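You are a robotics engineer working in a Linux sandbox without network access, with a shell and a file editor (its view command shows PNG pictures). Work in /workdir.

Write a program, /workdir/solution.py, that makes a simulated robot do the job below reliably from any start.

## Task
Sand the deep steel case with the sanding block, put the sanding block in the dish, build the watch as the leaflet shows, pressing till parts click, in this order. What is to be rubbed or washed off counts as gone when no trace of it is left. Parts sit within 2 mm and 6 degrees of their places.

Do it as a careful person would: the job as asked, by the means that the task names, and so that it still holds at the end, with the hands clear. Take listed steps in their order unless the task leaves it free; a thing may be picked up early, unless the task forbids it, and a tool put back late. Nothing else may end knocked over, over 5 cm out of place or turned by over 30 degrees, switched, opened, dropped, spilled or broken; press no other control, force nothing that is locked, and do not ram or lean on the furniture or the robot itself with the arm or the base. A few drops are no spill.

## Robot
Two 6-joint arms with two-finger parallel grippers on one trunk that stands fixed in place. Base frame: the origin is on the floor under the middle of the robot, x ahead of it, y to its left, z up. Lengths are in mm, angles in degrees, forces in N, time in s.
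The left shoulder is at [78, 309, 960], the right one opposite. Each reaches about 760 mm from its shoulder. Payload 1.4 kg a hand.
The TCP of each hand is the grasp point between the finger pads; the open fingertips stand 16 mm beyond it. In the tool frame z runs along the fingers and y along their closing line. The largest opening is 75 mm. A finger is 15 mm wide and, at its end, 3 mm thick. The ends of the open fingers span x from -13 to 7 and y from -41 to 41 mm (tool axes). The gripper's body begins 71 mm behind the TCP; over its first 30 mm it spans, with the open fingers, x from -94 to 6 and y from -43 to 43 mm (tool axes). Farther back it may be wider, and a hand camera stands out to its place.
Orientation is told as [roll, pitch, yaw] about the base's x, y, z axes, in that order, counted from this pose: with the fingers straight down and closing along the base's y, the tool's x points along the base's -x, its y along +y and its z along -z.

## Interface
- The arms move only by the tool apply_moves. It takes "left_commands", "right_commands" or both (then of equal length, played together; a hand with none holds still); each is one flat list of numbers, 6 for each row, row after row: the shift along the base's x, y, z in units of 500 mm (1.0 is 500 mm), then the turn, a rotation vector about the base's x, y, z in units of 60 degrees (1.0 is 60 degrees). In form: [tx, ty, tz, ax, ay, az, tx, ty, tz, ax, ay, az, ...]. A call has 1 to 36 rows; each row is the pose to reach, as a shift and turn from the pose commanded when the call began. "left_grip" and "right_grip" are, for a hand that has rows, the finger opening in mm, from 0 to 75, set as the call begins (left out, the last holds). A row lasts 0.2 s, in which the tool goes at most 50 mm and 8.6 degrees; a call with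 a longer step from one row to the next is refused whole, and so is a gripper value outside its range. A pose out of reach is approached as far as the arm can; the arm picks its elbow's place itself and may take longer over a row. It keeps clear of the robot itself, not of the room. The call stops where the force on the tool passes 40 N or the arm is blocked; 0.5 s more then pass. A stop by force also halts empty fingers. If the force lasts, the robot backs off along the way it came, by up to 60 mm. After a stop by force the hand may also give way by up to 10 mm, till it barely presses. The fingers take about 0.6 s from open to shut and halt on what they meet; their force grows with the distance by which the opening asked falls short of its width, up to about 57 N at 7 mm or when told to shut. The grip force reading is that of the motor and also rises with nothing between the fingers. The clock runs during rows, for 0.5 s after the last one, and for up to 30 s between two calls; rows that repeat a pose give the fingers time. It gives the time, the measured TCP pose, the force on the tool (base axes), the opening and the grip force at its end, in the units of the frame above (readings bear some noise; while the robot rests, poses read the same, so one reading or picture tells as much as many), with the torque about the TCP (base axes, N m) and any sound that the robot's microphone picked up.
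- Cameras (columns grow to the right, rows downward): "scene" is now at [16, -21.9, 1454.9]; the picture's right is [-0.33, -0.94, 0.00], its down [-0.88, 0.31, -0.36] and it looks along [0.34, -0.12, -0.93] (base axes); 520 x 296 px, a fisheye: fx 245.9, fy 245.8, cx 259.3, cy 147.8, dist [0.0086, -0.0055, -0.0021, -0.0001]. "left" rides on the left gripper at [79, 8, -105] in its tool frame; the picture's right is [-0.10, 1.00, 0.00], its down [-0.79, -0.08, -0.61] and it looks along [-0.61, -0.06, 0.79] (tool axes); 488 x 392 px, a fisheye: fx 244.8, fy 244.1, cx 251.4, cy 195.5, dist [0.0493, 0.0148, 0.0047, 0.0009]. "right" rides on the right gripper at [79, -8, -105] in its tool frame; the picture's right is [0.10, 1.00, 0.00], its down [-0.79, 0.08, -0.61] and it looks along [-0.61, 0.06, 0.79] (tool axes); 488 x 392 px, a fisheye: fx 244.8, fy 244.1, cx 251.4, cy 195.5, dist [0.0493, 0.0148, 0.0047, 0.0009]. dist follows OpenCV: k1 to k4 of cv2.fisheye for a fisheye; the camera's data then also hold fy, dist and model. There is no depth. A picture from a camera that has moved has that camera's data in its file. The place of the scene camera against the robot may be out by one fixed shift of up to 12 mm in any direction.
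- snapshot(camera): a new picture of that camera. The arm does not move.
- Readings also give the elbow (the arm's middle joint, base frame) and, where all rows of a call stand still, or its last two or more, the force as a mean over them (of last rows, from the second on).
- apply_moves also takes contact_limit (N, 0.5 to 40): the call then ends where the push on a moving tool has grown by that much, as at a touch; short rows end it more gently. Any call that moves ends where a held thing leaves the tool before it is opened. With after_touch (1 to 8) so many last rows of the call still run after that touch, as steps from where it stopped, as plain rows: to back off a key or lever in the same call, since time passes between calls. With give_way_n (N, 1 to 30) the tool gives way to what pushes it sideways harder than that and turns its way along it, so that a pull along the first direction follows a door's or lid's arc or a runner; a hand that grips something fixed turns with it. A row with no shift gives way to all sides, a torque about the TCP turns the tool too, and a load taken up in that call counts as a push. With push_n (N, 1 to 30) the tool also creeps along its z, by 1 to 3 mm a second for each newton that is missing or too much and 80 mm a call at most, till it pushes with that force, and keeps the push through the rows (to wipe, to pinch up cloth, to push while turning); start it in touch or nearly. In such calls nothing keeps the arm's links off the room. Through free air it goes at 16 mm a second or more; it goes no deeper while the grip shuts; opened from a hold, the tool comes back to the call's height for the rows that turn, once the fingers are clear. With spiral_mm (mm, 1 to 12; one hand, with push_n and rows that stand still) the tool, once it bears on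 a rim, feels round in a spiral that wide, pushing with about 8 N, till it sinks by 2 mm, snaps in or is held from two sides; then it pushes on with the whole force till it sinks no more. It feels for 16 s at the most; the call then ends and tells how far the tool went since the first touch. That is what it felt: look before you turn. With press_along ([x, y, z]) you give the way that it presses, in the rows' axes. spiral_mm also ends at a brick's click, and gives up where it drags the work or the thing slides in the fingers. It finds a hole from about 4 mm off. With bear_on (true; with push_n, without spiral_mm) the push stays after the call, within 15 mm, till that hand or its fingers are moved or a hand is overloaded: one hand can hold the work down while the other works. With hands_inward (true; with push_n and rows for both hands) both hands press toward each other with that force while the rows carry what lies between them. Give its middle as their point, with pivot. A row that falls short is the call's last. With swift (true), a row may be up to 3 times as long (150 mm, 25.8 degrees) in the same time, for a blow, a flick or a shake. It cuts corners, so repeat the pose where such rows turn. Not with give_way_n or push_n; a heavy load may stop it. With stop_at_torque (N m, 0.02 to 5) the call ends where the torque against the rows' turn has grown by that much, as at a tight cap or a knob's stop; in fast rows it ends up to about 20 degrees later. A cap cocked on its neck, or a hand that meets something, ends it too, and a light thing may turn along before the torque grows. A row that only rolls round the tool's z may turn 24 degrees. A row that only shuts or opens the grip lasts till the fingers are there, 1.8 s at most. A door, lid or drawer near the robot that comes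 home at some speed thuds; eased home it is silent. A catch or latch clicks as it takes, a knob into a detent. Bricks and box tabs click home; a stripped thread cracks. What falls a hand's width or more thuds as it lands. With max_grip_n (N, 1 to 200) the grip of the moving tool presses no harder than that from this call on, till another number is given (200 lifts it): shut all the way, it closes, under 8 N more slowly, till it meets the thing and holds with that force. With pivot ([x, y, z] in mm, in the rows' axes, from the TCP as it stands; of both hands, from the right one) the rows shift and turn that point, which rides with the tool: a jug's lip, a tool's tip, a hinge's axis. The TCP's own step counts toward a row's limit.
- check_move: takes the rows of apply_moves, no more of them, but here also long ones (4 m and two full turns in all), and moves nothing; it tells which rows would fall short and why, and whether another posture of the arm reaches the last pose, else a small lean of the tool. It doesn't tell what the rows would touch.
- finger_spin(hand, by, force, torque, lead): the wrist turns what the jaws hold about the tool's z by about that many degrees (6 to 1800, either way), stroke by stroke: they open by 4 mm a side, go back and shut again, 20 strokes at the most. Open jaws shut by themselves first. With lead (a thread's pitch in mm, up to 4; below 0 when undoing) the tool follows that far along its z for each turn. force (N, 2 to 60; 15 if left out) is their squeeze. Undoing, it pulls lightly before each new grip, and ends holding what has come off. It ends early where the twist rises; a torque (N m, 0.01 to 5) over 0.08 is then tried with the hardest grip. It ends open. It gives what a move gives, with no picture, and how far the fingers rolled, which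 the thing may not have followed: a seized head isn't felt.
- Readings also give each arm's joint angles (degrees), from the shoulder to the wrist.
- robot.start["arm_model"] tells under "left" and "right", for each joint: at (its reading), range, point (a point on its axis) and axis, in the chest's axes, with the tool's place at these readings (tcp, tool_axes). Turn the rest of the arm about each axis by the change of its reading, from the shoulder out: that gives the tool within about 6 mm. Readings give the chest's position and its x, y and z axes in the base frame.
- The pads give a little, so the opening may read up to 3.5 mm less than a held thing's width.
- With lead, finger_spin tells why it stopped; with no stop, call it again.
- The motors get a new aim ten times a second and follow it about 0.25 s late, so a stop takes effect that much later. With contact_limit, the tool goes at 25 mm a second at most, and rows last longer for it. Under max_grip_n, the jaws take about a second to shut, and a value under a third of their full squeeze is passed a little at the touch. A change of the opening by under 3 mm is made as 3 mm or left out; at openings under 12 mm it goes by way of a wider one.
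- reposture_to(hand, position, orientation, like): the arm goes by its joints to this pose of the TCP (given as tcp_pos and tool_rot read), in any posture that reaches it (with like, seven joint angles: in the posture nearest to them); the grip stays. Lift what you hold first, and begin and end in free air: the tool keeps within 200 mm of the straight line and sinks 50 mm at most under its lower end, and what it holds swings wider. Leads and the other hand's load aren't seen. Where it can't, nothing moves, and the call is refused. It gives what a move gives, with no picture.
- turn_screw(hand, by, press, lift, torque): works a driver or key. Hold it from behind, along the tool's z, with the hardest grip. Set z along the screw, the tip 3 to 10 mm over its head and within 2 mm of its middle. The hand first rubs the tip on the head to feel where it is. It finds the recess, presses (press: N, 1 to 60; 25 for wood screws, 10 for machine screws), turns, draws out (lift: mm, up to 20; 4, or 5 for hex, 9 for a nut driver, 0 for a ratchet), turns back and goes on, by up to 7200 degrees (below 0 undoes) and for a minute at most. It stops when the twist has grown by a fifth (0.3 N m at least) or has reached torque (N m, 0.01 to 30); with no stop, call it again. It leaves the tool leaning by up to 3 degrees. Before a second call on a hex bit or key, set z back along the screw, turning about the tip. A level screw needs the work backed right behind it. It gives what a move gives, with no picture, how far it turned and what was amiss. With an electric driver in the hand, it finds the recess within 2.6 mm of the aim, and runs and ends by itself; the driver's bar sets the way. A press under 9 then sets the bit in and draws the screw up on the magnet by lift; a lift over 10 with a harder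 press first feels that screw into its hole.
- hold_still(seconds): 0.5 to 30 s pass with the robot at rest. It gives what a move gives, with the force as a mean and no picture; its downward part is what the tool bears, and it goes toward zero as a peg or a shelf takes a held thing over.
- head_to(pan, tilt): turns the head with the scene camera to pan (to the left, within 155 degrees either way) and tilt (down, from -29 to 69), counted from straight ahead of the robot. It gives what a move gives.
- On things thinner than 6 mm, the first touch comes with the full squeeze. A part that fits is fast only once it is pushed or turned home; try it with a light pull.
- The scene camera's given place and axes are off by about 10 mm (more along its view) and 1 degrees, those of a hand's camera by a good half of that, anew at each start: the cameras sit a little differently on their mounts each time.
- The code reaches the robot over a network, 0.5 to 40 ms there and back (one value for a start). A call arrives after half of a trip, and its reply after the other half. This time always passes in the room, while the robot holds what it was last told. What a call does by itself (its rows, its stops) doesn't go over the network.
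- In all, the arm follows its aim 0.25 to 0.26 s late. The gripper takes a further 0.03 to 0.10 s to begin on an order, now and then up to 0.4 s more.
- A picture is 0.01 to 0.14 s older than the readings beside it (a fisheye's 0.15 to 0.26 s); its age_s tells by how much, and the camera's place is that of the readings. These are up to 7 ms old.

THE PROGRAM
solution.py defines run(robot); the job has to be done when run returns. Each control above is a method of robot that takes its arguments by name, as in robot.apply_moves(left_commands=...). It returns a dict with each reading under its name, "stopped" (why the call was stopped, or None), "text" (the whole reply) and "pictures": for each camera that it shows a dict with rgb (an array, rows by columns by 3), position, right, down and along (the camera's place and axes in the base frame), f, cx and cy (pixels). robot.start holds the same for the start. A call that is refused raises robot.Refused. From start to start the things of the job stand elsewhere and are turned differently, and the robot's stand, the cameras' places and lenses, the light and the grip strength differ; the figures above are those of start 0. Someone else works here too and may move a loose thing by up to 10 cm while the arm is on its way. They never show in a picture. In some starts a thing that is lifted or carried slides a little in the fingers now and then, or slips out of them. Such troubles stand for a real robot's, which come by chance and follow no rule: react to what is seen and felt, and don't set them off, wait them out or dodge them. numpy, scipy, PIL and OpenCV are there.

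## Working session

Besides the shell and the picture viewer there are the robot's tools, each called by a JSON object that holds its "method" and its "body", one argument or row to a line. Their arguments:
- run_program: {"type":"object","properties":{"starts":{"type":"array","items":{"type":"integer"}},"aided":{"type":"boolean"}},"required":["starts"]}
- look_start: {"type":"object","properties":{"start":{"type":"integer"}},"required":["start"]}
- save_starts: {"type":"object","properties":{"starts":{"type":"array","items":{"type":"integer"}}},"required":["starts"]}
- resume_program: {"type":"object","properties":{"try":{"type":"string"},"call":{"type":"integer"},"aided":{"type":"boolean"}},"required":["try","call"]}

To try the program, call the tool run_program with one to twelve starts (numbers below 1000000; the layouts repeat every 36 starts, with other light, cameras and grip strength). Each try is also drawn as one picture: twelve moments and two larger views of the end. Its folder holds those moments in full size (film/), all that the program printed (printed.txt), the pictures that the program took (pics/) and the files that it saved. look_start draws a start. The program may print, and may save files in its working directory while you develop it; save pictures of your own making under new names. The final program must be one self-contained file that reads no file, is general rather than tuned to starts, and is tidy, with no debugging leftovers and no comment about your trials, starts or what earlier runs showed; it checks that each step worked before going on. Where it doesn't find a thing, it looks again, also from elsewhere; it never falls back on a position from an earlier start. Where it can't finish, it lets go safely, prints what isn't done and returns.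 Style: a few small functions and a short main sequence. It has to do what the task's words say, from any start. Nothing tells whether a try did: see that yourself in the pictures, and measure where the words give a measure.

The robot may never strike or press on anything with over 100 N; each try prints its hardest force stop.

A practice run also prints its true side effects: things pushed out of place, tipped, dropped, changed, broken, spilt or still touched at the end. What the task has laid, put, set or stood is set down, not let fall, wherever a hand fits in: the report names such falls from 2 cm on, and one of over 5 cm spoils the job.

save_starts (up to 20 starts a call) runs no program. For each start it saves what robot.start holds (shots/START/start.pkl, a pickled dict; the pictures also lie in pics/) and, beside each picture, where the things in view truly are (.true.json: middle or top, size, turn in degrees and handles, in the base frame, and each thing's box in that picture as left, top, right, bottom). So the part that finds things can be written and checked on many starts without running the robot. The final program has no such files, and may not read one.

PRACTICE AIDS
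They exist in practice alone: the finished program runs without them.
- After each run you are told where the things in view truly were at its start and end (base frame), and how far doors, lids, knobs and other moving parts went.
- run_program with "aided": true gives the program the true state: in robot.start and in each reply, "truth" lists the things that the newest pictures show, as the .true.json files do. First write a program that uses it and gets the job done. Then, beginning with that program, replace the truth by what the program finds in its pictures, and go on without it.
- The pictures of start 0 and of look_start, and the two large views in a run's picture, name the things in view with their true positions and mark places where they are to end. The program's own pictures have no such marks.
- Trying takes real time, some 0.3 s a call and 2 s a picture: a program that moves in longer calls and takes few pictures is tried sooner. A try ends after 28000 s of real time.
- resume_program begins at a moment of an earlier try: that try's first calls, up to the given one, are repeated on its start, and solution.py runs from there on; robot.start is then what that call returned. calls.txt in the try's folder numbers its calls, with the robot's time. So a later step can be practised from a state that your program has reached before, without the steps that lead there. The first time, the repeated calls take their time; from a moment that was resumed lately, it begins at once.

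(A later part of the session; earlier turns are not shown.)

View /workdir/v/a.png

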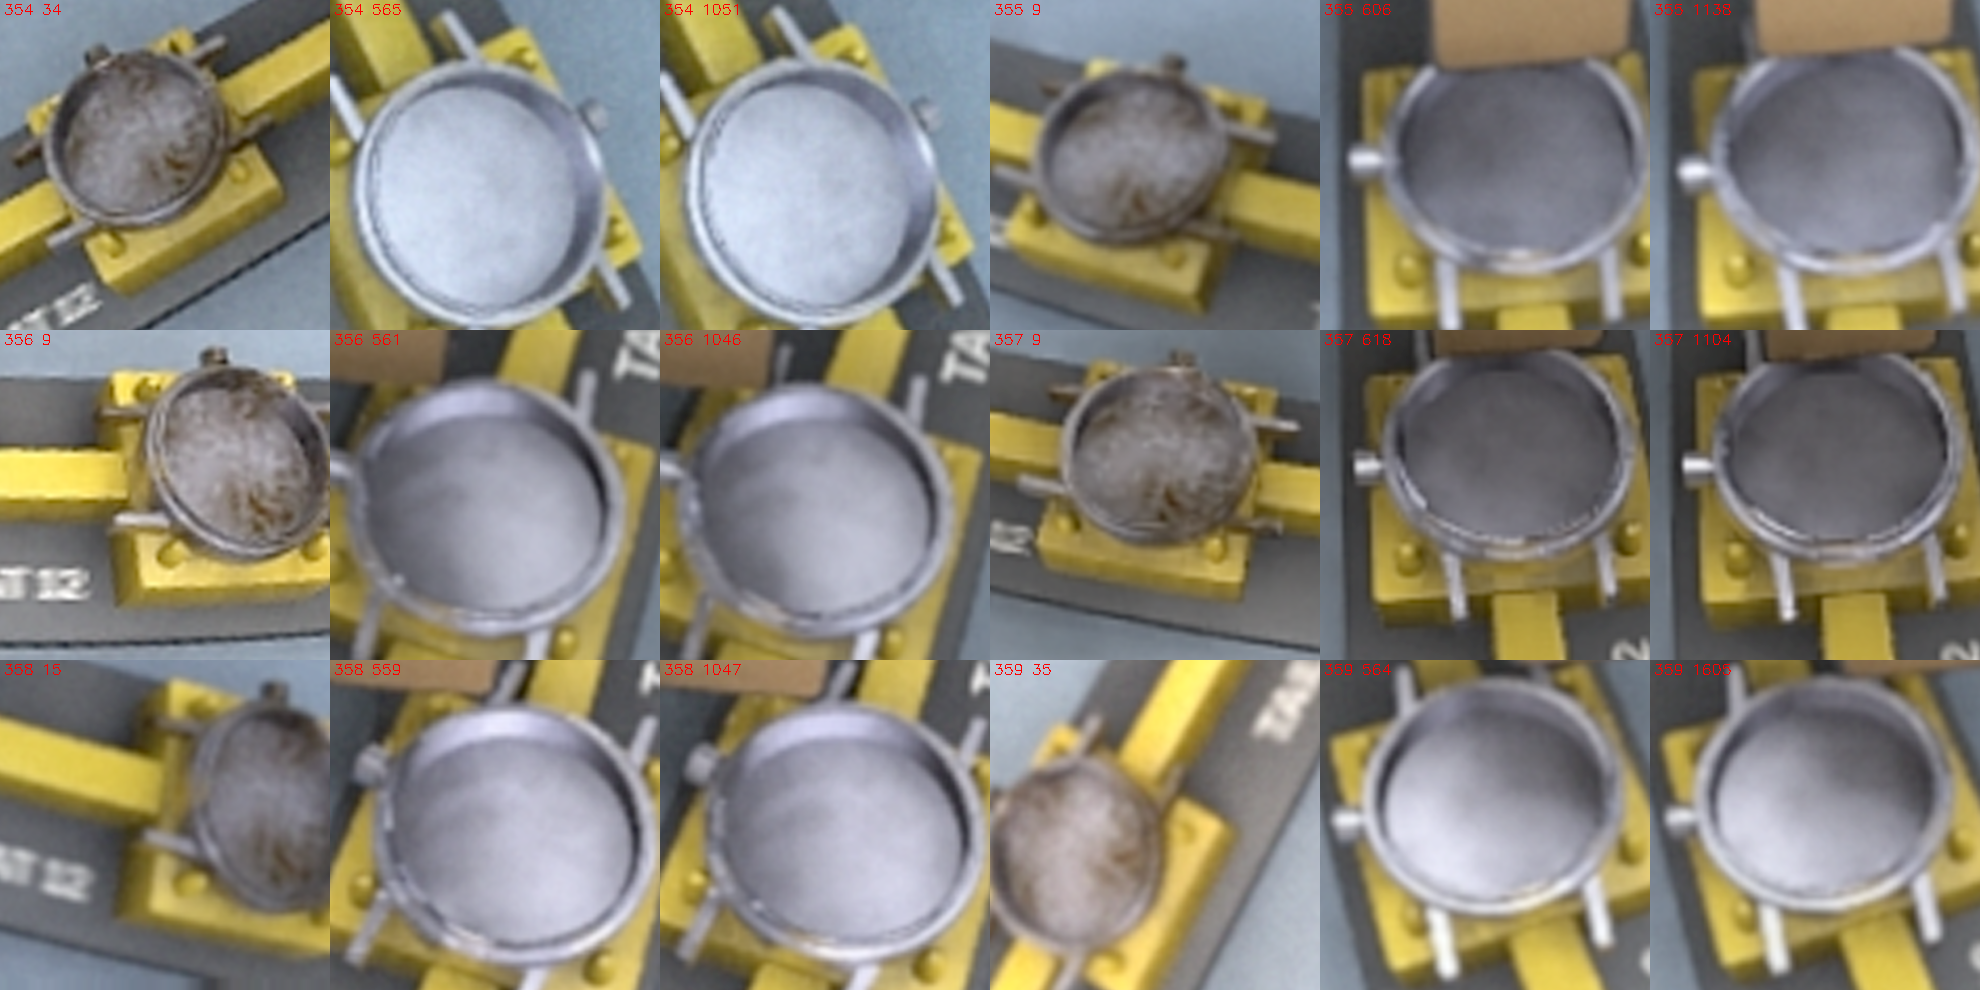

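{"method": "run_program", "body": {
  "starts": [360,361,362,363,364,365,366,367,368,369,370,371]
}}

```text
start 360: the program ran to its end; ended at 2289 s after 1760 calls; force stops 0; side effects: none; picture: runs/072_start360/film.png
truly, at the start (base frame, mm): sanding block middle [484.0, -87.0, 751.0], turned 72.0 degrees; deep steel case middle [572.0, -100.0, 768.0], turned -90.0 degrees; dish top [580.0, -325.0, 744.0], turned -90.0 degrees; movement ring middle [536.0, 113.0, 759.0], turned -104.0 degrees; dial movement middle [519.0, 45.0, 760.0], turned -174.0 degrees; domed watch glass middle [481.0, 127.0, 759.0], turned -104.0 degrees; fluted bezel middle [465.0, 58.0, 760.0], turned -104.0 degrees; buckle strap middle [493.0, -167.0, 742.0], turned -165.0 degrees; tail strap middle [463.0, -286.0, 759.0], turned -111.0 degrees; strap rest middle [442.0, -279.0, 748.0], turned -111.0 degrees; dish middle [580.0, -325.0, 747.0], turned -90.0 degrees; red tin middle [490.0, -545.0, 752.0], turned -80.0 degrees; watch parts board middle [500.0, 86.0, 749.0], turned -104.0 degrees
truly, at the end (base frame, mm): sanding block middle [581.0, -324.0, 755.0], turned -58.0 degrees; deep steel case middle [572.0, -99.0, 768.0], turned -90.0 degrees; dish top [580.0, -325.0, 744.0], turned -90.0 degrees; movement ring middle [569.0, -99.0, 767.0], turned -105.0 degrees; dial movement middle [569.0, -99.0, 768.0], turned -93.0 degrees; fluted bezel middle [570.0, -99.0, 775.0], turned -105.0 degrees; buckle strap middle [569.0, -33.0, 764.0], turned -89.0 degrees; tail strap middle [569.0, -180.0, 764.0], turned -90.0 degrees; strap rest middle [442.0, -279.0, 748.0], turned -111.0 degrees; parcel box left front ear middle [468.0, -642.0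, 741.0], turned to -0.0 degrees (shut 90.0, open 0.0); dish middle [580.0, -325.0, 747.0], turned -90.0 degrees; strap carton middle [610.0, -550.0, 749.0], turned -6.0 degrees; parcel box left side middle [561.0, -642.0, 741.0], turned to 0.0 degrees (shut 90.0, open 0.0); parcel box inner wall middle [421.0, -770.0, 741.0], turned to 0.0 degrees (shut 90.0, open 0.0); parcel box wall top middle [446.0, -770.0, 741.0], turned to -0.0 degrees (shut 90.0, open 0.0); parcel box front wall middle [471.0, -770.0, 741.0], turned to -0.0 degrees (shut 90.0, open 0.0)
truly, parts that move: parcel box left front ear turns from 90 (shut) to 0 (open) degrees: -0 at the start, -0 to -0 on the way, -0 at the end; parcel box left side turns from 90 (shut) to 0 (open) degrees: 0 at the start, 0 to 0 on the way, 0 at the end; parcel box inner wall turns from 90 (shut) to 0 (open) degrees: 0 at the start, 0 to 0 on the way, 0 at the end; parcel box left back ear turns from 90 (shut) to 0 (open) degrees: 0 at the start, 0 to 0 on the way, 0 at the end; parcel box left lid wing turns from 90 (shut) to 0 (open) degrees: 0 at the start, 0 to 0 on the way, 0 at the end; parcel box wall top turns from 90 (shut) to 0 (open) degrees: -0 at the start, -0 to -0 on the way, -0 at the end; parcel box front wall turns from 90 (shut) to 0 (open) degrees: -0 at the start, -0 to -0 on the way, -0 at the end

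start 361: the program ran to its end; ended at 2145 s after 1632 calls; force stops 0; side effects: none; picture: runs/072_start361/film.png
truly, at the start (base frame, mm): sanding block middle [537.0, 124.0, 751.0], turned 71.0 degrees; deep steel case middle [422.0, -100.0, 768.0], turned -90.0 degrees; dish top [430.0, -325.0, 744.0], turned -90.0 degrees; movement ring middle [319.0, 76.0, 759.0], turned -81.0 degrees; dial movement middle [330.0, 7.0, 760.0], turned -151.0 degrees; domed watch glass middle [264.0, 67.0, 759.0], turned -81.0 degrees; fluted bezel middle [274.0, -2.0, 760.0], turned -81.0 degrees; buckle strap middle [259.0, -229.0, 759.0], turned -101.0 degrees; tail strap middle [314.0, -246.0, 759.0], turned -89.0 degrees; watch parts board middle [297.0, 37.0, 749.0], turned -81.0 degrees; strap rest middle [292.0, -247.0, 748.0], turned -89.0 degrees; dish middle [430.0, -325.0, 747.0], turned -90.0 degrees; watch leaflet middle [659.0, -138.0, 873.0], turned -86.0 degrees; red tin middle [340.0, -545.0, 752.0], turned -80.0 degrees; strap carton middle [460.0, -550.0, 749.0], turned -6.0 degrees
truly, at the end (base frame, mm): sanding block middle [429.0, -325.0, 755.0], turned -120.0 degrees; deep steel case middle [422.0, -99.0, 768.0], turned -89.0 degrees; dish top [430.0, -325.0, 744.0], turned -90.0 degrees; dial movement middle [420.0, -99.0, 768.0], turned -90.0 degrees; domed watch glass middle [420.0, -99.0, 774.0], turned 129.0 degrees; fluted bezel middle [420.0, -99.0, 775.0], turned 124.0 degrees; buckle strap middle [419.0, -33.0, 764.0], turned -89.0 degrees; tail strap middle [421.0, -180.0, 764.0], turned -89.0 degrees; red tin middle [340.0, -545.0, 752.0], turned -80.0 degrees; strap rest middle [292.0, -247.0, 748.0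], turned -89.0 degrees; dish middle [430.0, -325.0, 747.0], turned -90.0 degrees; parcel box left front ear middle [318.0, -642.0, 741.0], turned to -0.0 degrees (shut 90.0, open 0.0); strap carton middle [460.0, -550.0, 749.0], turned -6.0 degrees; parcel box left side middle [411.0, -642.0, 741.0], turned to 0.0 degrees (shut 90.0, open 0.0); parcel box left back ear middle [501.0, -642.0, 741.0], turned to 0.0 degrees (shut 90.0, open 0.0); parcel box inner wall middle [271.0, -770.0, 741.0], turned to 0.0 degrees (shut 90.0, open 0.0)
truly, parts that move: parcel box left front ear turns from 90 (shut) to 0 (open) degrees: -0 at the start, -0 to -0 on the way, -0 at the end; parcel box left side turns from 90 (shut) to 0 (open) degrees: 0 at the start, 0 to 0 on the way, 0 at the end; parcel box left back ear turns from 90 (shut) to 0 (open) degrees: 0 at the start, 0 to 0 on the way, 0 at the end; parcel box inner wall turns from 90 (shut) to 0 (open) degrees: 0 at the start, 0 to 0 on the way, 0 at the end

start 362: the program ran to its end; ended at 2255 s after 1650 calls; force stops 0; side effects: none; picture: runs/072_start362/film.png
truly, at the start (base frame, mm): sanding block middle [527.0, 132.0, 751.0], turned -154.0 degrees; deep steel case middle [522.0, 0.0, 768.0], turned -90.0 degrees; dish top [530.0, -225.0, 744.0], turned -90.0 degrees; movement ring middle [427.0, 187.0, 759.0], turned -83.0 degrees; dial movement middle [435.0, 118.0, 760.0], turned -153.0 degrees; domed watch glass middle [371.0, 181.0, 759.0], turned -83.0 degrees; fluted bezel middle [379.0, 111.0, 760.0], turned -83.0 degrees; buckle strap middle [348.0, -33.0, 742.0], turned 80.0 degrees; tail strap middle [428.0, -255.0, 759.0], turned -87.0 degrees; watch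 parts board middle [403.0, 149.0, 749.0], turned -83.0 degrees; strap rest middle [406.0, -257.0, 748.0], turned -87.0 degrees; dish middle [530.0, -225.0, 747.0], turned -90.0 degrees
truly, at the end (base frame, mm): sanding block middle [527.0, -226.0, 755.0], turned 29.0 degrees; deep steel case middle [522.0, 0.0, 768.0], turned -91.0 degrees; dish top [530.0, -225.0, 744.0], turned -90.0 degrees; dial movement middle [520.0, 0.0, 768.0], turned -91.0 degrees; domed watch glass middle [520.0, 0.0, 774.0], turned -55.0 degrees; fluted bezel middle [520.0, 0.0, 775.0], turned 156.0 degrees; buckle strap middle [521.0, 67.0, 764.0], turned -91.0 degrees; tail strap middle [518.0, -81.0, 764.0], turned -91.0 degrees; red tin middle [440.0, -445.0, 752.0], turned -80.0 degrees; strap rest middle [406.0, -257.0, 748.0], turned -87.0 degrees; parcel box left front ear middle [418.0, -542.0, 741.0], turned to -0.0 degrees (shut 90.0, open 0.0); parcel box left side middle [511.0, -542.0, 741.0], turned to 0.0 degrees (shut 90.0, open 0.0); parcel box inner wall middle [371.0, -670.0, 741.0], turned to 0.0 degrees (shut 90.0, open 0.0); strap carton middle [560.0, -450.0, 749.0], turned -6.0 degrees; parcel box wall top middle [396.0, -670.0, 741.0], turned to -0.0 degrees (shut 90.0, open 0.0); parcel box front wall middle [421.0, -670.0, 741.0], turned to -0.0 degrees (shut 90.0, open 0.0)
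truly, parts that move: parcel box left front ear turns from 90 (shut) to 0 (open) degrees: -0 at the start, -0 to -0 on the way, -0 at the end; parcel box left side turns from 90 (shut) to 0 (open) degrees: 0 at the start, 0 to 0 on the way, 0 at the end; parcel box inner wall turns from 90 (shut) to 0 (open) degrees: 0 at the start, 0 to 0 on the way, 0 at the end; parcel box wall top turns from 90 (shut) to 0 (open) degrees: -0 at the start, -0 to -0 on the way, -0 at the end; parcel box front wall turns from 90 (shut) to 0 (open) degrees: -0 at the start, -0 to -0 on the way, -0 at the end; parcel box left back ear turns from 90 (shut) to 0 (open) degrees: 0 at the start, 0 to 0 on the way, 0 at the end

start 363: the program ran to its end; ended at 1380 s after 1077 calls; force stops 0; side effects: none; picture: runs/072_start363/film.png
truly, at the start (base frame, mm): sanding block middle [475.0, 43.0, 751.0], turned 116.0 degrees; deep steel case middle [572.0, 50.0, 768.0], turned -90.0 degrees; dish top [567.0, -165.0, 744.0], turned 16.0 degrees; movement ring middle [564.0, 275.0, 759.0], turned -88.0 degrees; dial movement middle [567.0, 205.0, 760.0], turned -158.0 degrees; domed watch glass middle [508.0, 273.0, 759.0], turned -88.0 degrees; fluted bezel middle [511.0, 203.0, 760.0], turned -88.0 degrees; buckle strap middle [451.0, -238.0, 747.0], turned -69.0 degrees; tail strap middle [457.0, -152.0, 759.0], turned -77.0 degrees; strap rest middle [436.0, -158.0, 748.0], turned -77.0 degrees; dish middle [567.0, -165.0, 747.0], turned 16.0 degrees
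truly, at the end (base frame, mm): sanding block middle [517.0, 92.0, 751.0], turned -105.0 degrees; deep steel case middle [572.0, 51.0, 768.0], turned -98.0 degrees; dish top [567.0, -165.0, 744.0], turned 16.0 degrees; movement ring middle [564.0, 275.0, 759.0], turned -88.0 degrees; dial movement middle [567.0, 205.0, 760.0], turned -158.0 degrees; domed watch glass middle [508.0, 273.0, 759.0], turned -88.0 degrees; fluted bezel middle [511.0, 203.0, 760.0], turned -88.0 degrees; buckle strap middle [451.0, -238.0, 747.0], turned -69.0 degrees; tail strap middle [457.0, -152.0, 759.0], turned -77.0 degrees; red tin middle [490.0, -395.0, 752.0], turned -80.0 degrees; parcel box left front ear middle [468.0, -492.0, 741.0], turned to -0.0 degrees (shut 90.0, open 0.0); parcel box inner wall middle [421.0, -620.0, 741.0], turned to 0.0 degrees (shut 90.0, open 0.0); parcel box wall top middle [446.0, -620.0, 741.0], turned to -0.0 degrees (shut 90.0, open 0.0); parcel box front wall middle [471.0, -620.0, 741.0], turned to -0.0 degrees (shut 90.0, open 0.0); strap rest middle [436.0, -158.0, 748.0], turned -77.0 degrees; parcel box left side middle [561.0, -492.0, 741.0], turned to 0.0 degrees (shut 90.0, open 0.0)
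truly, parts that move: parcel box left front ear turns from 90 (shut) to 0 (open) degrees: -0 at the start, -0 to -0 on the way, -0 at the end; parcel box inner wall turns from 90 (shut) to 0 (open) degrees: 0 at the start, 0 to 0 on the way, 0 at the end; parcel box wall top turns from 90 (shut) to 0 (open) degrees: -0 at the start, -0 to -0 on the way, -0 at the end; parcel box left side turns from 90 (shut) to 0 (open) degrees: 0 at the start, 0 to 0 on the way, 0 at the end; parcel box front wall turns from 90 (shut) to 0 (open) degrees: -0 at the start, -0 to -0 on the way, -0 at the end; parcel box left back ear turns from 90 (shut) to 0 (open) degrees: 0 at the start, 0 to 0 on the way, 0 at the end
no hold on the sanding block serves
no hold on the sanding block serves
no hold on the sanding block serves
no hold on the sanding block serves
no hold on the sanding block serves
no hold on the sanding block serves
no hold on the sanding block serves
no hold on the sanding block serves
no hold on the sanding block serves
no hold on the sanding block serves
no hold on the sanding block serves
no hold on the sanding block serves
12 tries have failed; not done: putting the block in the dish, fitting the ring, fitting the dial, fitting the glass, fitting the bezel, fitting the buckle strap, fitting the tail strap, making sure that the block is still in the dish, squaring the watch in its holder
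no hold on the sanding block serves
no hold on the sanding block serves
no hold on the sanding block serves

start 364: the program ran to its end; ended at 2103 s after 1593 calls; force stops 0; side effects: none; picture: runs/072_start364/film.png
truly, at the start (base frame, mm): sanding block middle [355.0, -197.0, 751.0], turned -165.0 degrees; deep steel case middle [522.0, -100.0, 768.0], turned -90.0 degrees; dish top [530.0, -325.0, 744.0], turned -90.0 degrees; movement ring middle [444.0, 130.0, 759.0], turned -93.0 degrees; dial movement middle [440.0, 61.0, 760.0], turned -163.0 degrees; domed watch glass middle [388.0, 133.0, 759.0], turned -93.0 degrees; fluted bezel middle [384.0, 63.0, 760.0], turned -93.0 degrees; buckle strap middle [355.0, -288.0, 753.0], turned 7.0 degrees; tail strap middle [428.0, -305.0, 759.0], turned -90.0 degrees; strap rest middle [406.0, -306.0, 748.0], turned -90.0 degrees; dish middle [530.0, -325.0, 747.0], turned -90.0 degrees; watch leaflet middle [701.0, -178.0, 873.0], turned -89.0 degrees; red tin middle [440.0, -545.0, 752.0], turned -80.0 degrees; watch parts board middle [414.0, 97.0, 749.0], turned -93.0 degrees
truly, at the end (base frame, mm): sanding block middle [531.0, -326.0, 755.0], turned -90.0 degrees; deep steel case middle [522.0, -99.0, 768.0], turned -88.0 degrees; dish top [530.0, -325.0, 744.0], turned -90.0 degrees; movement ring middle [520.0, -99.0, 767.0], turned -90.0 degrees; dial movement middle [520.0, -100.0, 768.0], turned -89.0 degrees; domed watch glass middle [520.0, -99.0, 774.0], turned 154.0 degrees; fluted bezel middle [520.0, -99.0, 775.0], turned -92.0 degrees; buckle strap middle [519.0, -33.0, 764.0], turned -90.0 degrees; tail strap middle [524.0, -180.0, 764.0], turned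 -87.0 degrees; strap rest middle [406.0, -304.0, 748.0], turned -87.0 degrees; red tin middle [440.0, -545.0, 752.0], turned -80.0 degrees; parcel box left front ear middle [418.0, -642.0, 741.0], turned to -0.0 degrees (shut 90.0, open 0.0); dish middle [530.0, -325.0, 747.0], turned -90.0 degrees; strap carton middle [560.0, -550.0, 749.0], turned -6.0 degrees; parcel box left side middle [511.0, -642.0, 741.0], turned to 0.0 degrees (shut 90.0, open 0.0); watch parts board middle [414.0, 97.0, 749.0], turned -93.0 degrees
truly, parts that move: parcel box left front ear turns from 90 (shut) to 0 (open) degrees: -0 at the start, -0 to -0 on the way, -0 at the end; parcel box left side turns from 90 (shut) to 0 (open) degrees: 0 at the start, 0 to 0 on the way, 0 at the end; parcel box inner wall turns from 90 (shut) to 0 (open) degrees: 0 at the start, 0 to 0 on the way, 0 at the end; parcel box left back ear turns from 90 (shut) to 0 (open) degrees: 0 at the start, 0 to 0 on the way, 0 at the end
the movement ring slipped out

start 365: the program ran to its end; ended at 2752 s after 1870 calls; force stops 0; side effects: none; picture: runs/072_start365/film.png
truly, at the start (base frame, mm): sanding block middle [347.0, -32.0, 751.0], turned -97.0 degrees; deep steel case middle [422.0, -50.0, 768.0], turned -90.0 degrees; dish top [420.0, -249.0, 744.0], turned 4.0 degrees; movement ring middle [406.0, 166.0, 759.0], turned -76.0 degrees; dial movement middle [423.0, 98.0, 760.0], turned -146.0 degrees; domed watch glass middle [352.0, 153.0, 759.0], turned -76.0 degrees; fluted bezel middle [369.0, 85.0, 760.0], turned -76.0 degrees; buckle strap middle [247.0, -89.0, 742.0], turned 179.0 degrees; tail strap middle [312.0, -166.0, 759.0], turned -94.0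 degrees; strap rest middle [290.0, -166.0, 748.0], turned -94.0 degrees; dish middle [420.0, -249.0, 747.0], turned 4.0 degrees; watch leaflet middle [643.0, -121.0, 873.0], turned -80.0 degrees; red tin middle [340.0, -495.0, 752.0], turned -80.0 degrees; strap carton middle [460.0, -500.0, 749.0], turned -6.0 degrees; watch parts board middle [387.0, 125.0, 749.0], turned -76.0 degrees
truly, at the end (base frame, mm): sanding block middle [421.0, -250.0, 755.0], turned -86.0 degrees; deep steel case middle [423.0, -50.0, 768.0], turned -90.0 degrees; dish top [420.0, -249.0, 744.0], turned 4.0 degrees; dial movement middle [420.0, -50.0, 768.0], turned -91.0 degrees; domed watch glass middle [420.0, -50.0, 774.0], turned -77.0 degrees; fluted bezel middle [420.0, -50.0, 775.0], turned 133.0 degrees; buckle strap middle [420.0, 17.0, 764.0], turned -90.0 degrees; tail strap middle [420.0, -131.0, 764.0], turned -90.0 degrees; red tin middle [340.0, -495.0, 752.0], turned -80.0 degrees; parcel box left front ear middle [318.0, -592.0, 741.0], turned to -0.0 degrees (shut 90.0, open 0.0); strap carton middle [460.0, -500.0, 749.0], turned -6.0 degrees; dish middle [420.0, -249.0, 747.0], turned 4.0 degrees; parcel box left side middle [411.0, -592.0, 741.0], turned to 0.0 degrees (shut 90.0, open 0.0); strap rest middle [291.0, -175.0, 748.0], turned -93.0 degrees; parcel box inner wall middle [271.0, -720.0, 741.0], turned to 0.0 degrees (shut 90.0, open 0.0); parcel box left back ear middle [501.0, -592.0, 741.0], turned to 0.0 degrees (shut 90.0, open 0.0)
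truly, parts that move: parcel box left front ear turns from 90 (shut) to 0 (open) degrees: -0 at the start, -0 to -0 on the way, -0 at the end; parcel box left side turns from 90 (shut) to 0 (open) degrees: 0 at the start, 0 to 0 on the way, 0 at the end; parcel box left back ear turns from 90 (shut) to 0 (open) degrees: 0 at the start, 0 to 0 on the way, 0 at the end; parcel box inner wall turns from 90 (shut) to 0 (open) degrees: 0 at the start, 0 to 0 on the way, 0 at the end
the fingers missed the dial
the fingers missed the buckle strap
the fingers missed the buckle strap

start 366: the program ran to its end; ended at 2161 s after 1607 calls; force stops 0; side effects: none; picture: runs/072_start366/film.png
truly, at the start (base frame, mm): sanding block middle [354.0, 69.0, 751.0], turned 73.0 degrees; deep steel case middle [422.0, 100.0, 768.0], turned -90.0 degrees; dish top [430.0, -125.0, 744.0], turned -90.0 degrees; movement ring middle [401.0, 319.0, 759.0], turned -122.0 degrees; dial movement middle [363.0, 259.0, 760.0], turned 168.0 degrees; domed watch glass middle [353.0, 349.0, 759.0], turned -122.0 degrees; fluted bezel middle [316.0, 289.0, 760.0], turned -122.0 degrees; buckle strap middle [237.0, -81.0, 748.0], turned 96.0 degrees; tail strap middle [322.0, -92.0, 759.0], turned -122.0 degrees; strap rest middle [303.0, -81.0, 748.0], turned -122.0 degrees; watch parts board middle [358.0, 304.0, 749.0], turned -122.0 degrees; dish middle [430.0, -125.0, 747.0], turned -90.0 degrees; watch leaflet middle [629.0, 94.0, 873.0], turned -80.0 degrees; red tin middle [340.0, -345.0, 752.0], turned -80.0 degrees
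truly, at the end (base frame, mm): sanding block middle [429.0, -124.0, 755.0], turned -59.0 degrees; deep steel case middle [423.0, 100.0, 768.0], turned -91.0 degrees; dish top [430.0, -125.0, 744.0], turned -90.0 degrees; dial movement middle [420.0, 100.0, 768.0], turned -91.0 degrees; domed watch glass middle [421.0, 100.0, 774.0], turned 114.0 degrees; fluted bezel middle [421.0, 100.0, 775.0], turned -124.0 degrees; buckle strap middle [422.0, 167.0, 764.0], turned -90.0 degrees; tail strap middle [419.0, 19.0, 764.0], turned -92.0 degrees; parcel box left front ear middle [318.0, -442.0, 741.0], turned to -0.0 degrees (shut 90.0, open 0.0); red tin middle [340.0, -345.0, 752.0], turned -80.0 degrees; watch parts board middle [358.0, 304.0, 749.0], turned -122.0 degrees; parcel box inner wall middle [271.0, -570.0, 741.0], turned to 0.0 degrees (shut 90.0, open 0.0); parcel box left side middle [411.0, -442.0, 741.0], turned to 0.0 degrees (shut 90.0, open 0.0); parcel box wall top middle [296.0, -570.0, 741.0], turned to -0.0 degrees (shut 90.0, open 0.0); parcel box front wall middle [321.0, -570.0, 741.0], turned to -0.0 degrees (shut 90.0, open 0.0); strap carton middle [460.0, -350.0, 749.0], turned -6.0 degrees
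truly, parts that move: parcel box left front ear turns from 90 (shut) to 0 (open) degrees: -0 at the start, -0 to -0 on the way, -0 at the end; parcel box left side turns from 90 (shut) to 0 (open) degrees: 0 at the start, 0 to 0 on the way, 0 at the end; parcel box left back ear turns from 90 (shut) to 0 (open) degrees: 0 at the start, 0 to 0 on the way, 0 at the end; parcel box front wall turns from 90 (shut) to 0 (open) degrees: -0 at the start, -0 to -0 on the way, -0 at the end; parcel box inner wall turns from 90 (shut) to 0 (open) degrees: 0 at the start, 0 to 0 on the way, 0 at the end; parcel box wall top turns from 90 (shut) to 0 (open) degrees: -0 at the start, -0 to -0 on the way, -0 at the end

start 367: the program ran to its end; ended at 2324 s after 1778 calls; force stops 1, the hardest at 40 N; side effects: none; picture: runs/072_start367/film.png
truly, at the start (base frame, mm): sanding block middle [433.0, -191.0, 751.0], turned -21.0 degrees; deep steel case middle [522.0, -100.0, 768.0], turned -90.0 degrees; dish top [530.0, -325.0, 744.0], turned -90.0 degrees; movement ring middle [413.0, 41.0, 759.0], turned -90.0 degrees; dial movement middle [413.0, -29.0, 760.0], turned -160.0 degrees; domed watch glass middle [357.0, 41.0, 759.0], turned -90.0 degrees; fluted bezel middle [357.0, -29.0, 760.0], turned -90.0 degrees; buckle strap middle [339.0, -326.0, 742.0], turned -86.0 degrees; tail strap middle [440.0, -309.0, 759.0], turned -81.0 degrees; strap rest middle [418.0, -313.0, 748.0], turned -81.0 degrees; watch parts board middle [385.0, 6.0, 749.0], turned -90.0 degrees; dish middle [530.0, -325.0, 747.0], turned -90.0 degrees; red tin middle [440.0, -545.0, 752.0], turned -80.0 degrees; strap carton middle [560.0, -550.0, 749.0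], turned -6.0 degrees; parcel box left front ear middle [418.0, -642.0, 741.0], turned to -0.0 degrees (shut 90.0, open 0.0); watch leaflet middle [710.0, -113.0, 873.0], turned -91.0 degrees
truly, at the end (base frame, mm): sanding block middle [530.0, -327.0, 755.0], turned 60.0 degrees; deep steel case middle [522.0, -101.0, 768.0], turned -90.0 degrees; dish top [530.0, -325.0, 744.0], turned -90.0 degrees; movement ring middle [520.0, -100.0, 767.0], turned -90.0 degrees; dial movement middle [520.0, -100.0, 768.0], turned -90.0 degrees; domed watch glass middle [520.0, -101.0, 774.0], turned 146.0 degrees; fluted bezel middle [520.0, -101.0, 775.0], turned -90.0 degrees; buckle strap middle [520.0, -34.0, 764.0], turned -90.0 degrees; tail strap middle [519.0, -181.0, 764.0], turned -91.0 degrees; strap rest middle [418.0, -313.0, 748.0], turned -81.0 degrees; red tin middle [440.0, -545.0, 752.0], turned -80.0 degrees; dish middle [530.0, -325.0, 747.0], turned -90.0 degrees; parcel box left front ear middle [418.0, -642.0, 741.0], turned to -0.0 degrees (shut 90.0, open 0.0); strap carton middle [560.0, -550.0, 749.0], turned -6.0 degrees; parcel box left side middle [511.0, -642.0, 741.0], turned to 0.0 degrees (shut 90.0, open 0.0); parcel box inner wall middle [371.0, -770.0, 741.0], turned to 0.0 degrees (shut 90.0, open 0.0)
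truly, parts that move: parcel box left front ear turns from 90 (shut) to 0 (open) degrees: -0 at the start, -0 to -0 on the way, -0 at the end; parcel box left side turns from 90 (shut) to 0 (open) degrees: 0 at the start, 0 to 0 on the way, 0 at the end; parcel box inner wall turns from 90 (shut) to 0 (open) degrees: 0 at the start, 0 to 0 on the way, 0 at the end; parcel box left back ear turns from 90 (shut) to 0 (open) degrees: 0 at the start, 0 to 0 on the way, 0 at the end; parcel box front wall turns from 90 (shut) to 0 (open) degrees: -0 at the start, -0 to -0 on the way, -0 at the end
the right arm lost its way on the rim

start 368: the program ran to its end; ended at 2172 s after 1579 calls; force stops 0; side effects: none; picture: runs/072_start368/film.png
truly, at the start (base frame, mm): sanding block middle [316.0, -62.0, 751.0], turned -97.0 degrees; deep steel case middle [472.0, -50.0, 768.0], turned -90.0 degrees; dish top [465.0, -259.0, 744.0], turned 71.0 degrees; movement ring middle [410.0, 213.0, 759.0], turned -88.0 degrees; dial movement middle [413.0, 143.0, 760.0], turned -158.0 degrees; domed watch glass middle [354.0, 211.0, 759.0], turned -88.0 degrees; fluted bezel middle [357.0, 141.0, 760.0], turned -88.0 degrees; buckle strap middle [383.0, -67.0, 742.0], turned -80.0 degrees; tail strap middle [355.0, -251.0, 759.0], turned -83.0 degrees; watch parts board middle [383.0, 177.0, 749.0], turned -88.0 degrees; strap rest middle [334.0, -255.0, 748.0], turned -83.0 degrees; dish middle [465.0, -259.0, 747.0], turned 71.0 degrees; red tin middle [390.0, -495.0, 752.0], turned -80.0 degrees; watch leaflet middle [704.0, -110.0, 873.0], turned -88.0 degrees
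truly, at the end (base frame, mm): sanding block middle [465.0, -262.0, 755.0], turned -110.0 degrees; deep steel case middle [472.0, -51.0, 768.0], turned -90.0 degrees; dish top [465.0, -259.0, 744.0], turned 71.0 degrees; dial movement middle [469.0, -51.0, 768.0], turned -90.0 degrees; domed watch glass middle [470.0, -51.0, 774.0], turned 148.0 degrees; fluted bezel middle [470.0, -51.0, 775.0], turned -87.0 degrees; buckle strap middle [469.0, 16.0, 764.0], turned -89.0 degrees; tail strap middle [470.0, -132.0, 764.0], turned -90.0 degrees; red tin middle [390.0, -495.0, 752.0], turned -80.0 degrees; strap rest middle [334.0, -255.0, 748.0], turned -83.0 degrees; parcel box left front ear middle [369.0, -592.0, 741.0], turned to -0.0 degrees (shut 90.0, open 0.0); dish middle [465.0, -259.0, 747.0], turned 71.0 degrees; strap carton middle [510.0, -500.0, 749.0], turned -6.0 degrees; parcel box left side middle [462.0, -592.0, 741.0], turned to 0.0 degrees (shut 90.0, open 0.0); watch parts board middle [383.0, 177.0, 749.0], turned -88.0 degrees; parcel box inner wall middle [322.0, -720.0, 741.0], turned to 0.0 degrees (shut 90.0, open 0.0)
truly, parts that move: parcel box left front ear turns from 90 (shut) to 0 (open) degrees: -0 at the start, -0 to -0 on the way, -0 at the end; parcel box left side turns from 90 (shut) to 0 (open) degrees: 0 at the start, 0 to 0 on the way, 0 at the end; parcel box inner wall turns from 90 (shut) to 0 (open) degrees: 0 at the start, 0 to 0 on the way, 0 at the end; parcel box left back ear turns from 90 (shut) to 0 (open) degrees: 0 at the start, 0 to 0 on the way, 0 at the end

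start 369: the program ran to its end; ended at 2963 s after 1938 calls; force stops 0; side effects: none; picture: runs/072_start369/film.png
truly, at the start (base frame, mm): sanding block middle [366.0, 153.0, 751.0], turned -59.0 degrees; deep steel case middle [472.0, 50.0, 768.0], turned -90.0 degrees; dish top [480.0, -175.0, 744.0], turned -90.0 degrees; movement ring middle [398.0, 317.0, 759.0], turned -75.0 degrees; dial movement middle [416.0, 250.0, 760.0], turned -145.0 degrees; domed watch glass middle [344.0, 303.0, 759.0], turned -75.0 degrees; fluted bezel middle [363.0, 235.0, 760.0], turned -75.0 degrees; buckle strap middle [427.0, -199.0, 742.0], turned 97.0 degrees; tail strap middle [362.0, -67.0, 759.0], turned -111.0 degrees; strap rest middle [341.0, -60.0, 748.0], turned -111.0 degrees; watch parts board middle [380.0, 276.0, 749.0], turned -75.0 degrees; dish middle [480.0, -175.0, 747.0], turned -90.0 degrees; watch leaflet middle [663.0, -36.0, 873.0], turned -94.0 degrees; red tin middle [390.0, -395.0, 752.0], turned -80.0 degrees
truly, at the end (base frame, mm): sanding block middle [487.0, -172.0, 755.0], turned 125.0 degrees; deep steel case middle [472.0, 51.0, 768.0], turned -89.0 degrees; dish top [487.0, -169.0, 744.0], turned -86.0 degrees; dial movement middle [471.0, 51.0, 768.0], turned -89.0 degrees; domed watch glass middle [470.0, 51.0, 774.0], turned -74.0 degrees; fluted bezel middle [470.0, 51.0, 775.0], turned -74.0 degrees; buckle strap middle [469.0, 117.0, 764.0], turned -90.0 degrees; tail strap middle [471.0, -30.0, 764.0], turned -89.0 degrees; red tin middle [390.0, -395.0, 752.0], turned -80.0 degrees; parcel box left front ear middle [369.0, -492.0, 741.0], turned to -0.0 degrees (shut 90.0, open 0.0); watch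 parts board middle [380.0, 276.0, 749.0], turned -74.0 degrees; parcel box inner wall middle [322.0, -620.0, 741.0], turned to 0.0 degrees (shut 90.0, open 0.0); parcel box left side middle [461.0, -492.0, 741.0], turned to 0.0 degrees (shut 90.0, open 0.0); parcel box wall top middle [346.0, -620.0, 741.0], turned to -0.0 degrees (shut 90.0, open 0.0); parcel box front wall middle [371.0, -620.0, 741.0], turned to -0.0 degrees (shut 90.0, open 0.0); strap carton middle [510.0, -400.0, 749.0], turned -6.0 degrees
truly, parts that move: parcel box left front ear turns from 90 (shut) to 0 (open) degrees: -0 at the start, -0 to -0 on the way, -0 at the end; parcel box left side turns from 90 (shut) to 0 (open) degrees: 0 at the start, 0 to 0 on the way, 0 at the end; parcel box inner wall turns from 90 (shut) to 0 (open) degrees: 0 at the start, 0 to 0 on the way, 0 at the end; parcel box wall top turns from 90 (shut) to 0 (open) degrees: -0 at the start, -0 to -0 on the way, -0 at the end; parcel box front wall turns from 90 (shut) to 0 (open) degrees: -0 at the start, -0 to -0 on the way, -0 at the end; parcel box left back ear turns from 90 (shut) to 0 (open) degrees: 0 at the start, 0 to 0 on the way, 0 at the end; parcel box left lid wing turns from 90 (shut) to 0 (open) degrees: 0 at the start, 0 to 0 on the way, 0 at the end
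the fingers missed the buckle strap
the fingers missed the buckle strap
the fingers missed the buckle strap
the fingers missed the buckle strap

start 370: the program ran to its end; ended at 2444 s after 1759 calls; force stops 0; side effects: none; picture: runs/072_start370/film.png
truly, at the start (base frame, mm): sanding block middle [356.0, -46.0, 751.0], turned -24.0 degrees; deep steel case middle [472.0, -50.0, 768.0], turned -90.0 degrees; dish top [480.0, -275.0, 744.0], turned -90.0 degrees; movement ring middle [391.0, 200.0, 759.0], turned -58.0 degrees; dial movement middle [428.0, 140.0, 760.0], turned -128.0 degrees; domed watch glass middle [343.0, 170.0, 759.0], turned -58.0 degrees; fluted bezel middle [380.0, 111.0, 760.0], turned -58.0 degrees; buckle strap middle [330.0, -105.0, 750.0], turned 5.0 degrees; tail strap middle [391.0, -152.0, 759.0], turned -82.0 degrees; strap rest middle [369.0, -156.0, 748.0], turned -82.0 degrees; dish middle [480.0, -275.0, 747.0], turned -90.0 degrees; watch parts board middle [386.0, 155.0, 749.0], turned -58.0 degrees; red tin middle [390.0, -495.0, 752.0], turned -80.0 degrees; watch leaflet middle [718.0, -167.0, 873.0], turned -95.0 degrees
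truly, at the end (base frame, mm): sanding block middle [480.0, -274.0, 755.0], turned 0.0 degrees; deep steel case middle [473.0, -50.0, 768.0], turned -89.0 degrees; dish top [480.0, -275.0, 744.0], turned -90.0 degrees; dial movement middle [470.0, -51.0, 768.0], turned -89.0 degrees; domed watch glass middle [470.0, -50.0, 774.0], turned -56.0 degrees; fluted bezel middle [470.0, -50.0, 775.0], turned -178.0 degrees; buckle strap middle [470.0, 16.0, 764.0], turned -89.0 degrees; tail strap middle [473.0, -131.0, 764.0], turned -88.0 degrees; red tin middle [390.0, -495.0, 752.0], turned -80.0 degrees; parcel box left front ear middle [369.0, -592.0, 741.0], turned to -0.0 degrees (shut 90.0, open 0.0); strap carton middle [510.0, -500.0, 749.0], turned -6.0 degrees; dish middle [480.0, -275.0, 747.0], turned -90.0 degrees; parcel box left side middle [462.0, -592.0, 741.0], turned to 0.0 degrees (shut 90.0, open 0.0); strap rest middle [369.0, -156.0, 748.0], turned -82.0 degrees; watch parts board middle [385.0, 155.0, 749.0], turned -58.0 degrees; parcel box inner wall middle [322.0, -720.0, 741.0], turned to 0.0 degrees (shut 90.0, open 0.0)
truly, parts that move: parcel box left front ear turns from 90 (shut) to 0 (open) degrees: -0 at the start, -0 to -0 on the way, -0 at the end; parcel box left side turns from 90 (shut) to 0 (open) degrees: 0 at the start, 0 to 0 on the way, 0 at the end; parcel box inner wall turns from 90 (shut) to 0 (open) degrees: 0 at the start, 0 to 0 on the way, 0 at the end; parcel box left back ear turns from 90 (shut) to 0 (open) degrees: 0 at the start, 0 to 0 on the way, 0 at the end; parcel box front wall turns from 90 (shut) to 0 (open) degrees: -0 at the start, -0 to -0 on the way, -0 at the end; parcel box left lid wing turns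 from 90 (shut) to 0 (open) degrees: 0 at the start, 0 to 0 on the way, 0 at the end

start 371: the program ran to its end; ended at 2269 s after 1644 calls; force stops 0; side effects: none; picture: runs/072_start371/film.png
truly, at the start (base frame, mm): sanding block middle [579.0, -115.0, 751.0], turned 168.0 degrees; deep steel case middle [522.0, -50.0, 768.0], turned -90.0 degrees; dish top [530.0, -275.0, 744.0], turned -90.0 degrees; movement ring middle [548.0, 212.0, 759.0], turned -89.0 degrees; dial movement middle [550.0, 142.0, 760.0], turned -159.0 degrees; fluted bezel middle [494.0, 141.0, 760.0], turned -89.0 degrees; buckle strap middle [367.0, -204.0, 759.0], turned -69.0 degrees; tail strap middle [404.0, -238.0, 759.0], turned -102.0 degrees; strap rest middle [382.0, -234.0, 748.0], turned -102.0 degrees; dish middle [530.0, -275.0, 747.0], turned -90.0 degrees; watch parts board middle [521.0, 176.0, 749.0], turned -89.0 degrees; red tin middle [440.0, -495.0, 752.0], turned -80.0 degrees
truly, at the end (base frame, mm): sanding block middle [529.0, -276.0, 755.0], turned 123.0 degrees; deep steel case middle [522.0, -51.0, 768.0], turned -91.0 degrees; dish top [530.0, -275.0, 744.0], turned -90.0 degrees; dial movement middle [520.0, -51.0, 768.0], turned -92.0 degrees; domed watch glass middle [520.0, -51.0, 774.0], turned -28.0 degrees; fluted bezel middle [520.0, -51.0, 775.0], turned -60.0 degrees; buckle strap middle [522.0, 15.0, 764.0], turned -92.0 degrees; tail strap middle [520.0, -132.0, 764.0], turned -89.0 degrees; red tin middle [440.0, -495.0, 752.0], turned -80.0 degrees; strap rest middle [383.0, -234.0, 748.0], turned -103.0 degrees; parcel box left front ear middle [418.0, -592.0, 741.0], turned to -0.0 degrees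 (shut 90.0, open 0.0); dish middle [530.0, -275.0, 747.0], turned -90.0 degrees; strap carton middle [560.0, -500.0, 749.0], turned -6.0 degrees; parcel box left side middle [511.0, -592.0, 741.0], turned to 0.0 degrees (shut 90.0, open 0.0); parcel box inner wall middle [371.0, -720.0, 741.0], turned to 0.0 degrees (shut 90.0, open 0.0); parcel box wall top middle [396.0, -720.0, 741.0], turned to -0.0 degrees (shut 90.0, open 0.0)
truly, parts that move: parcel box left front ear turns from 90 (shut) to 0 (open) degrees: -0 at the start, -0 to -0 on the way, -0 at the end; parcel box left side turns from 90 (shut) to 0 (open) degrees: 0 at the start, 0 to 0 on the way, 0 at the end; parcel box inner wall turns from 90 (shut) to 0 (open) degrees: 0 at the start, 0 to 0 on the way, 0 at the end; parcel box wall top turns from 90 (shut) to 0 (open) degrees: -0 at the start, -0 to -0 on the way, -0 at the end; parcel box left back ear turns from 90 (shut) to 0 (open) degrees: 0 at the start, 0 to 0 on the way, 0 at the end
```

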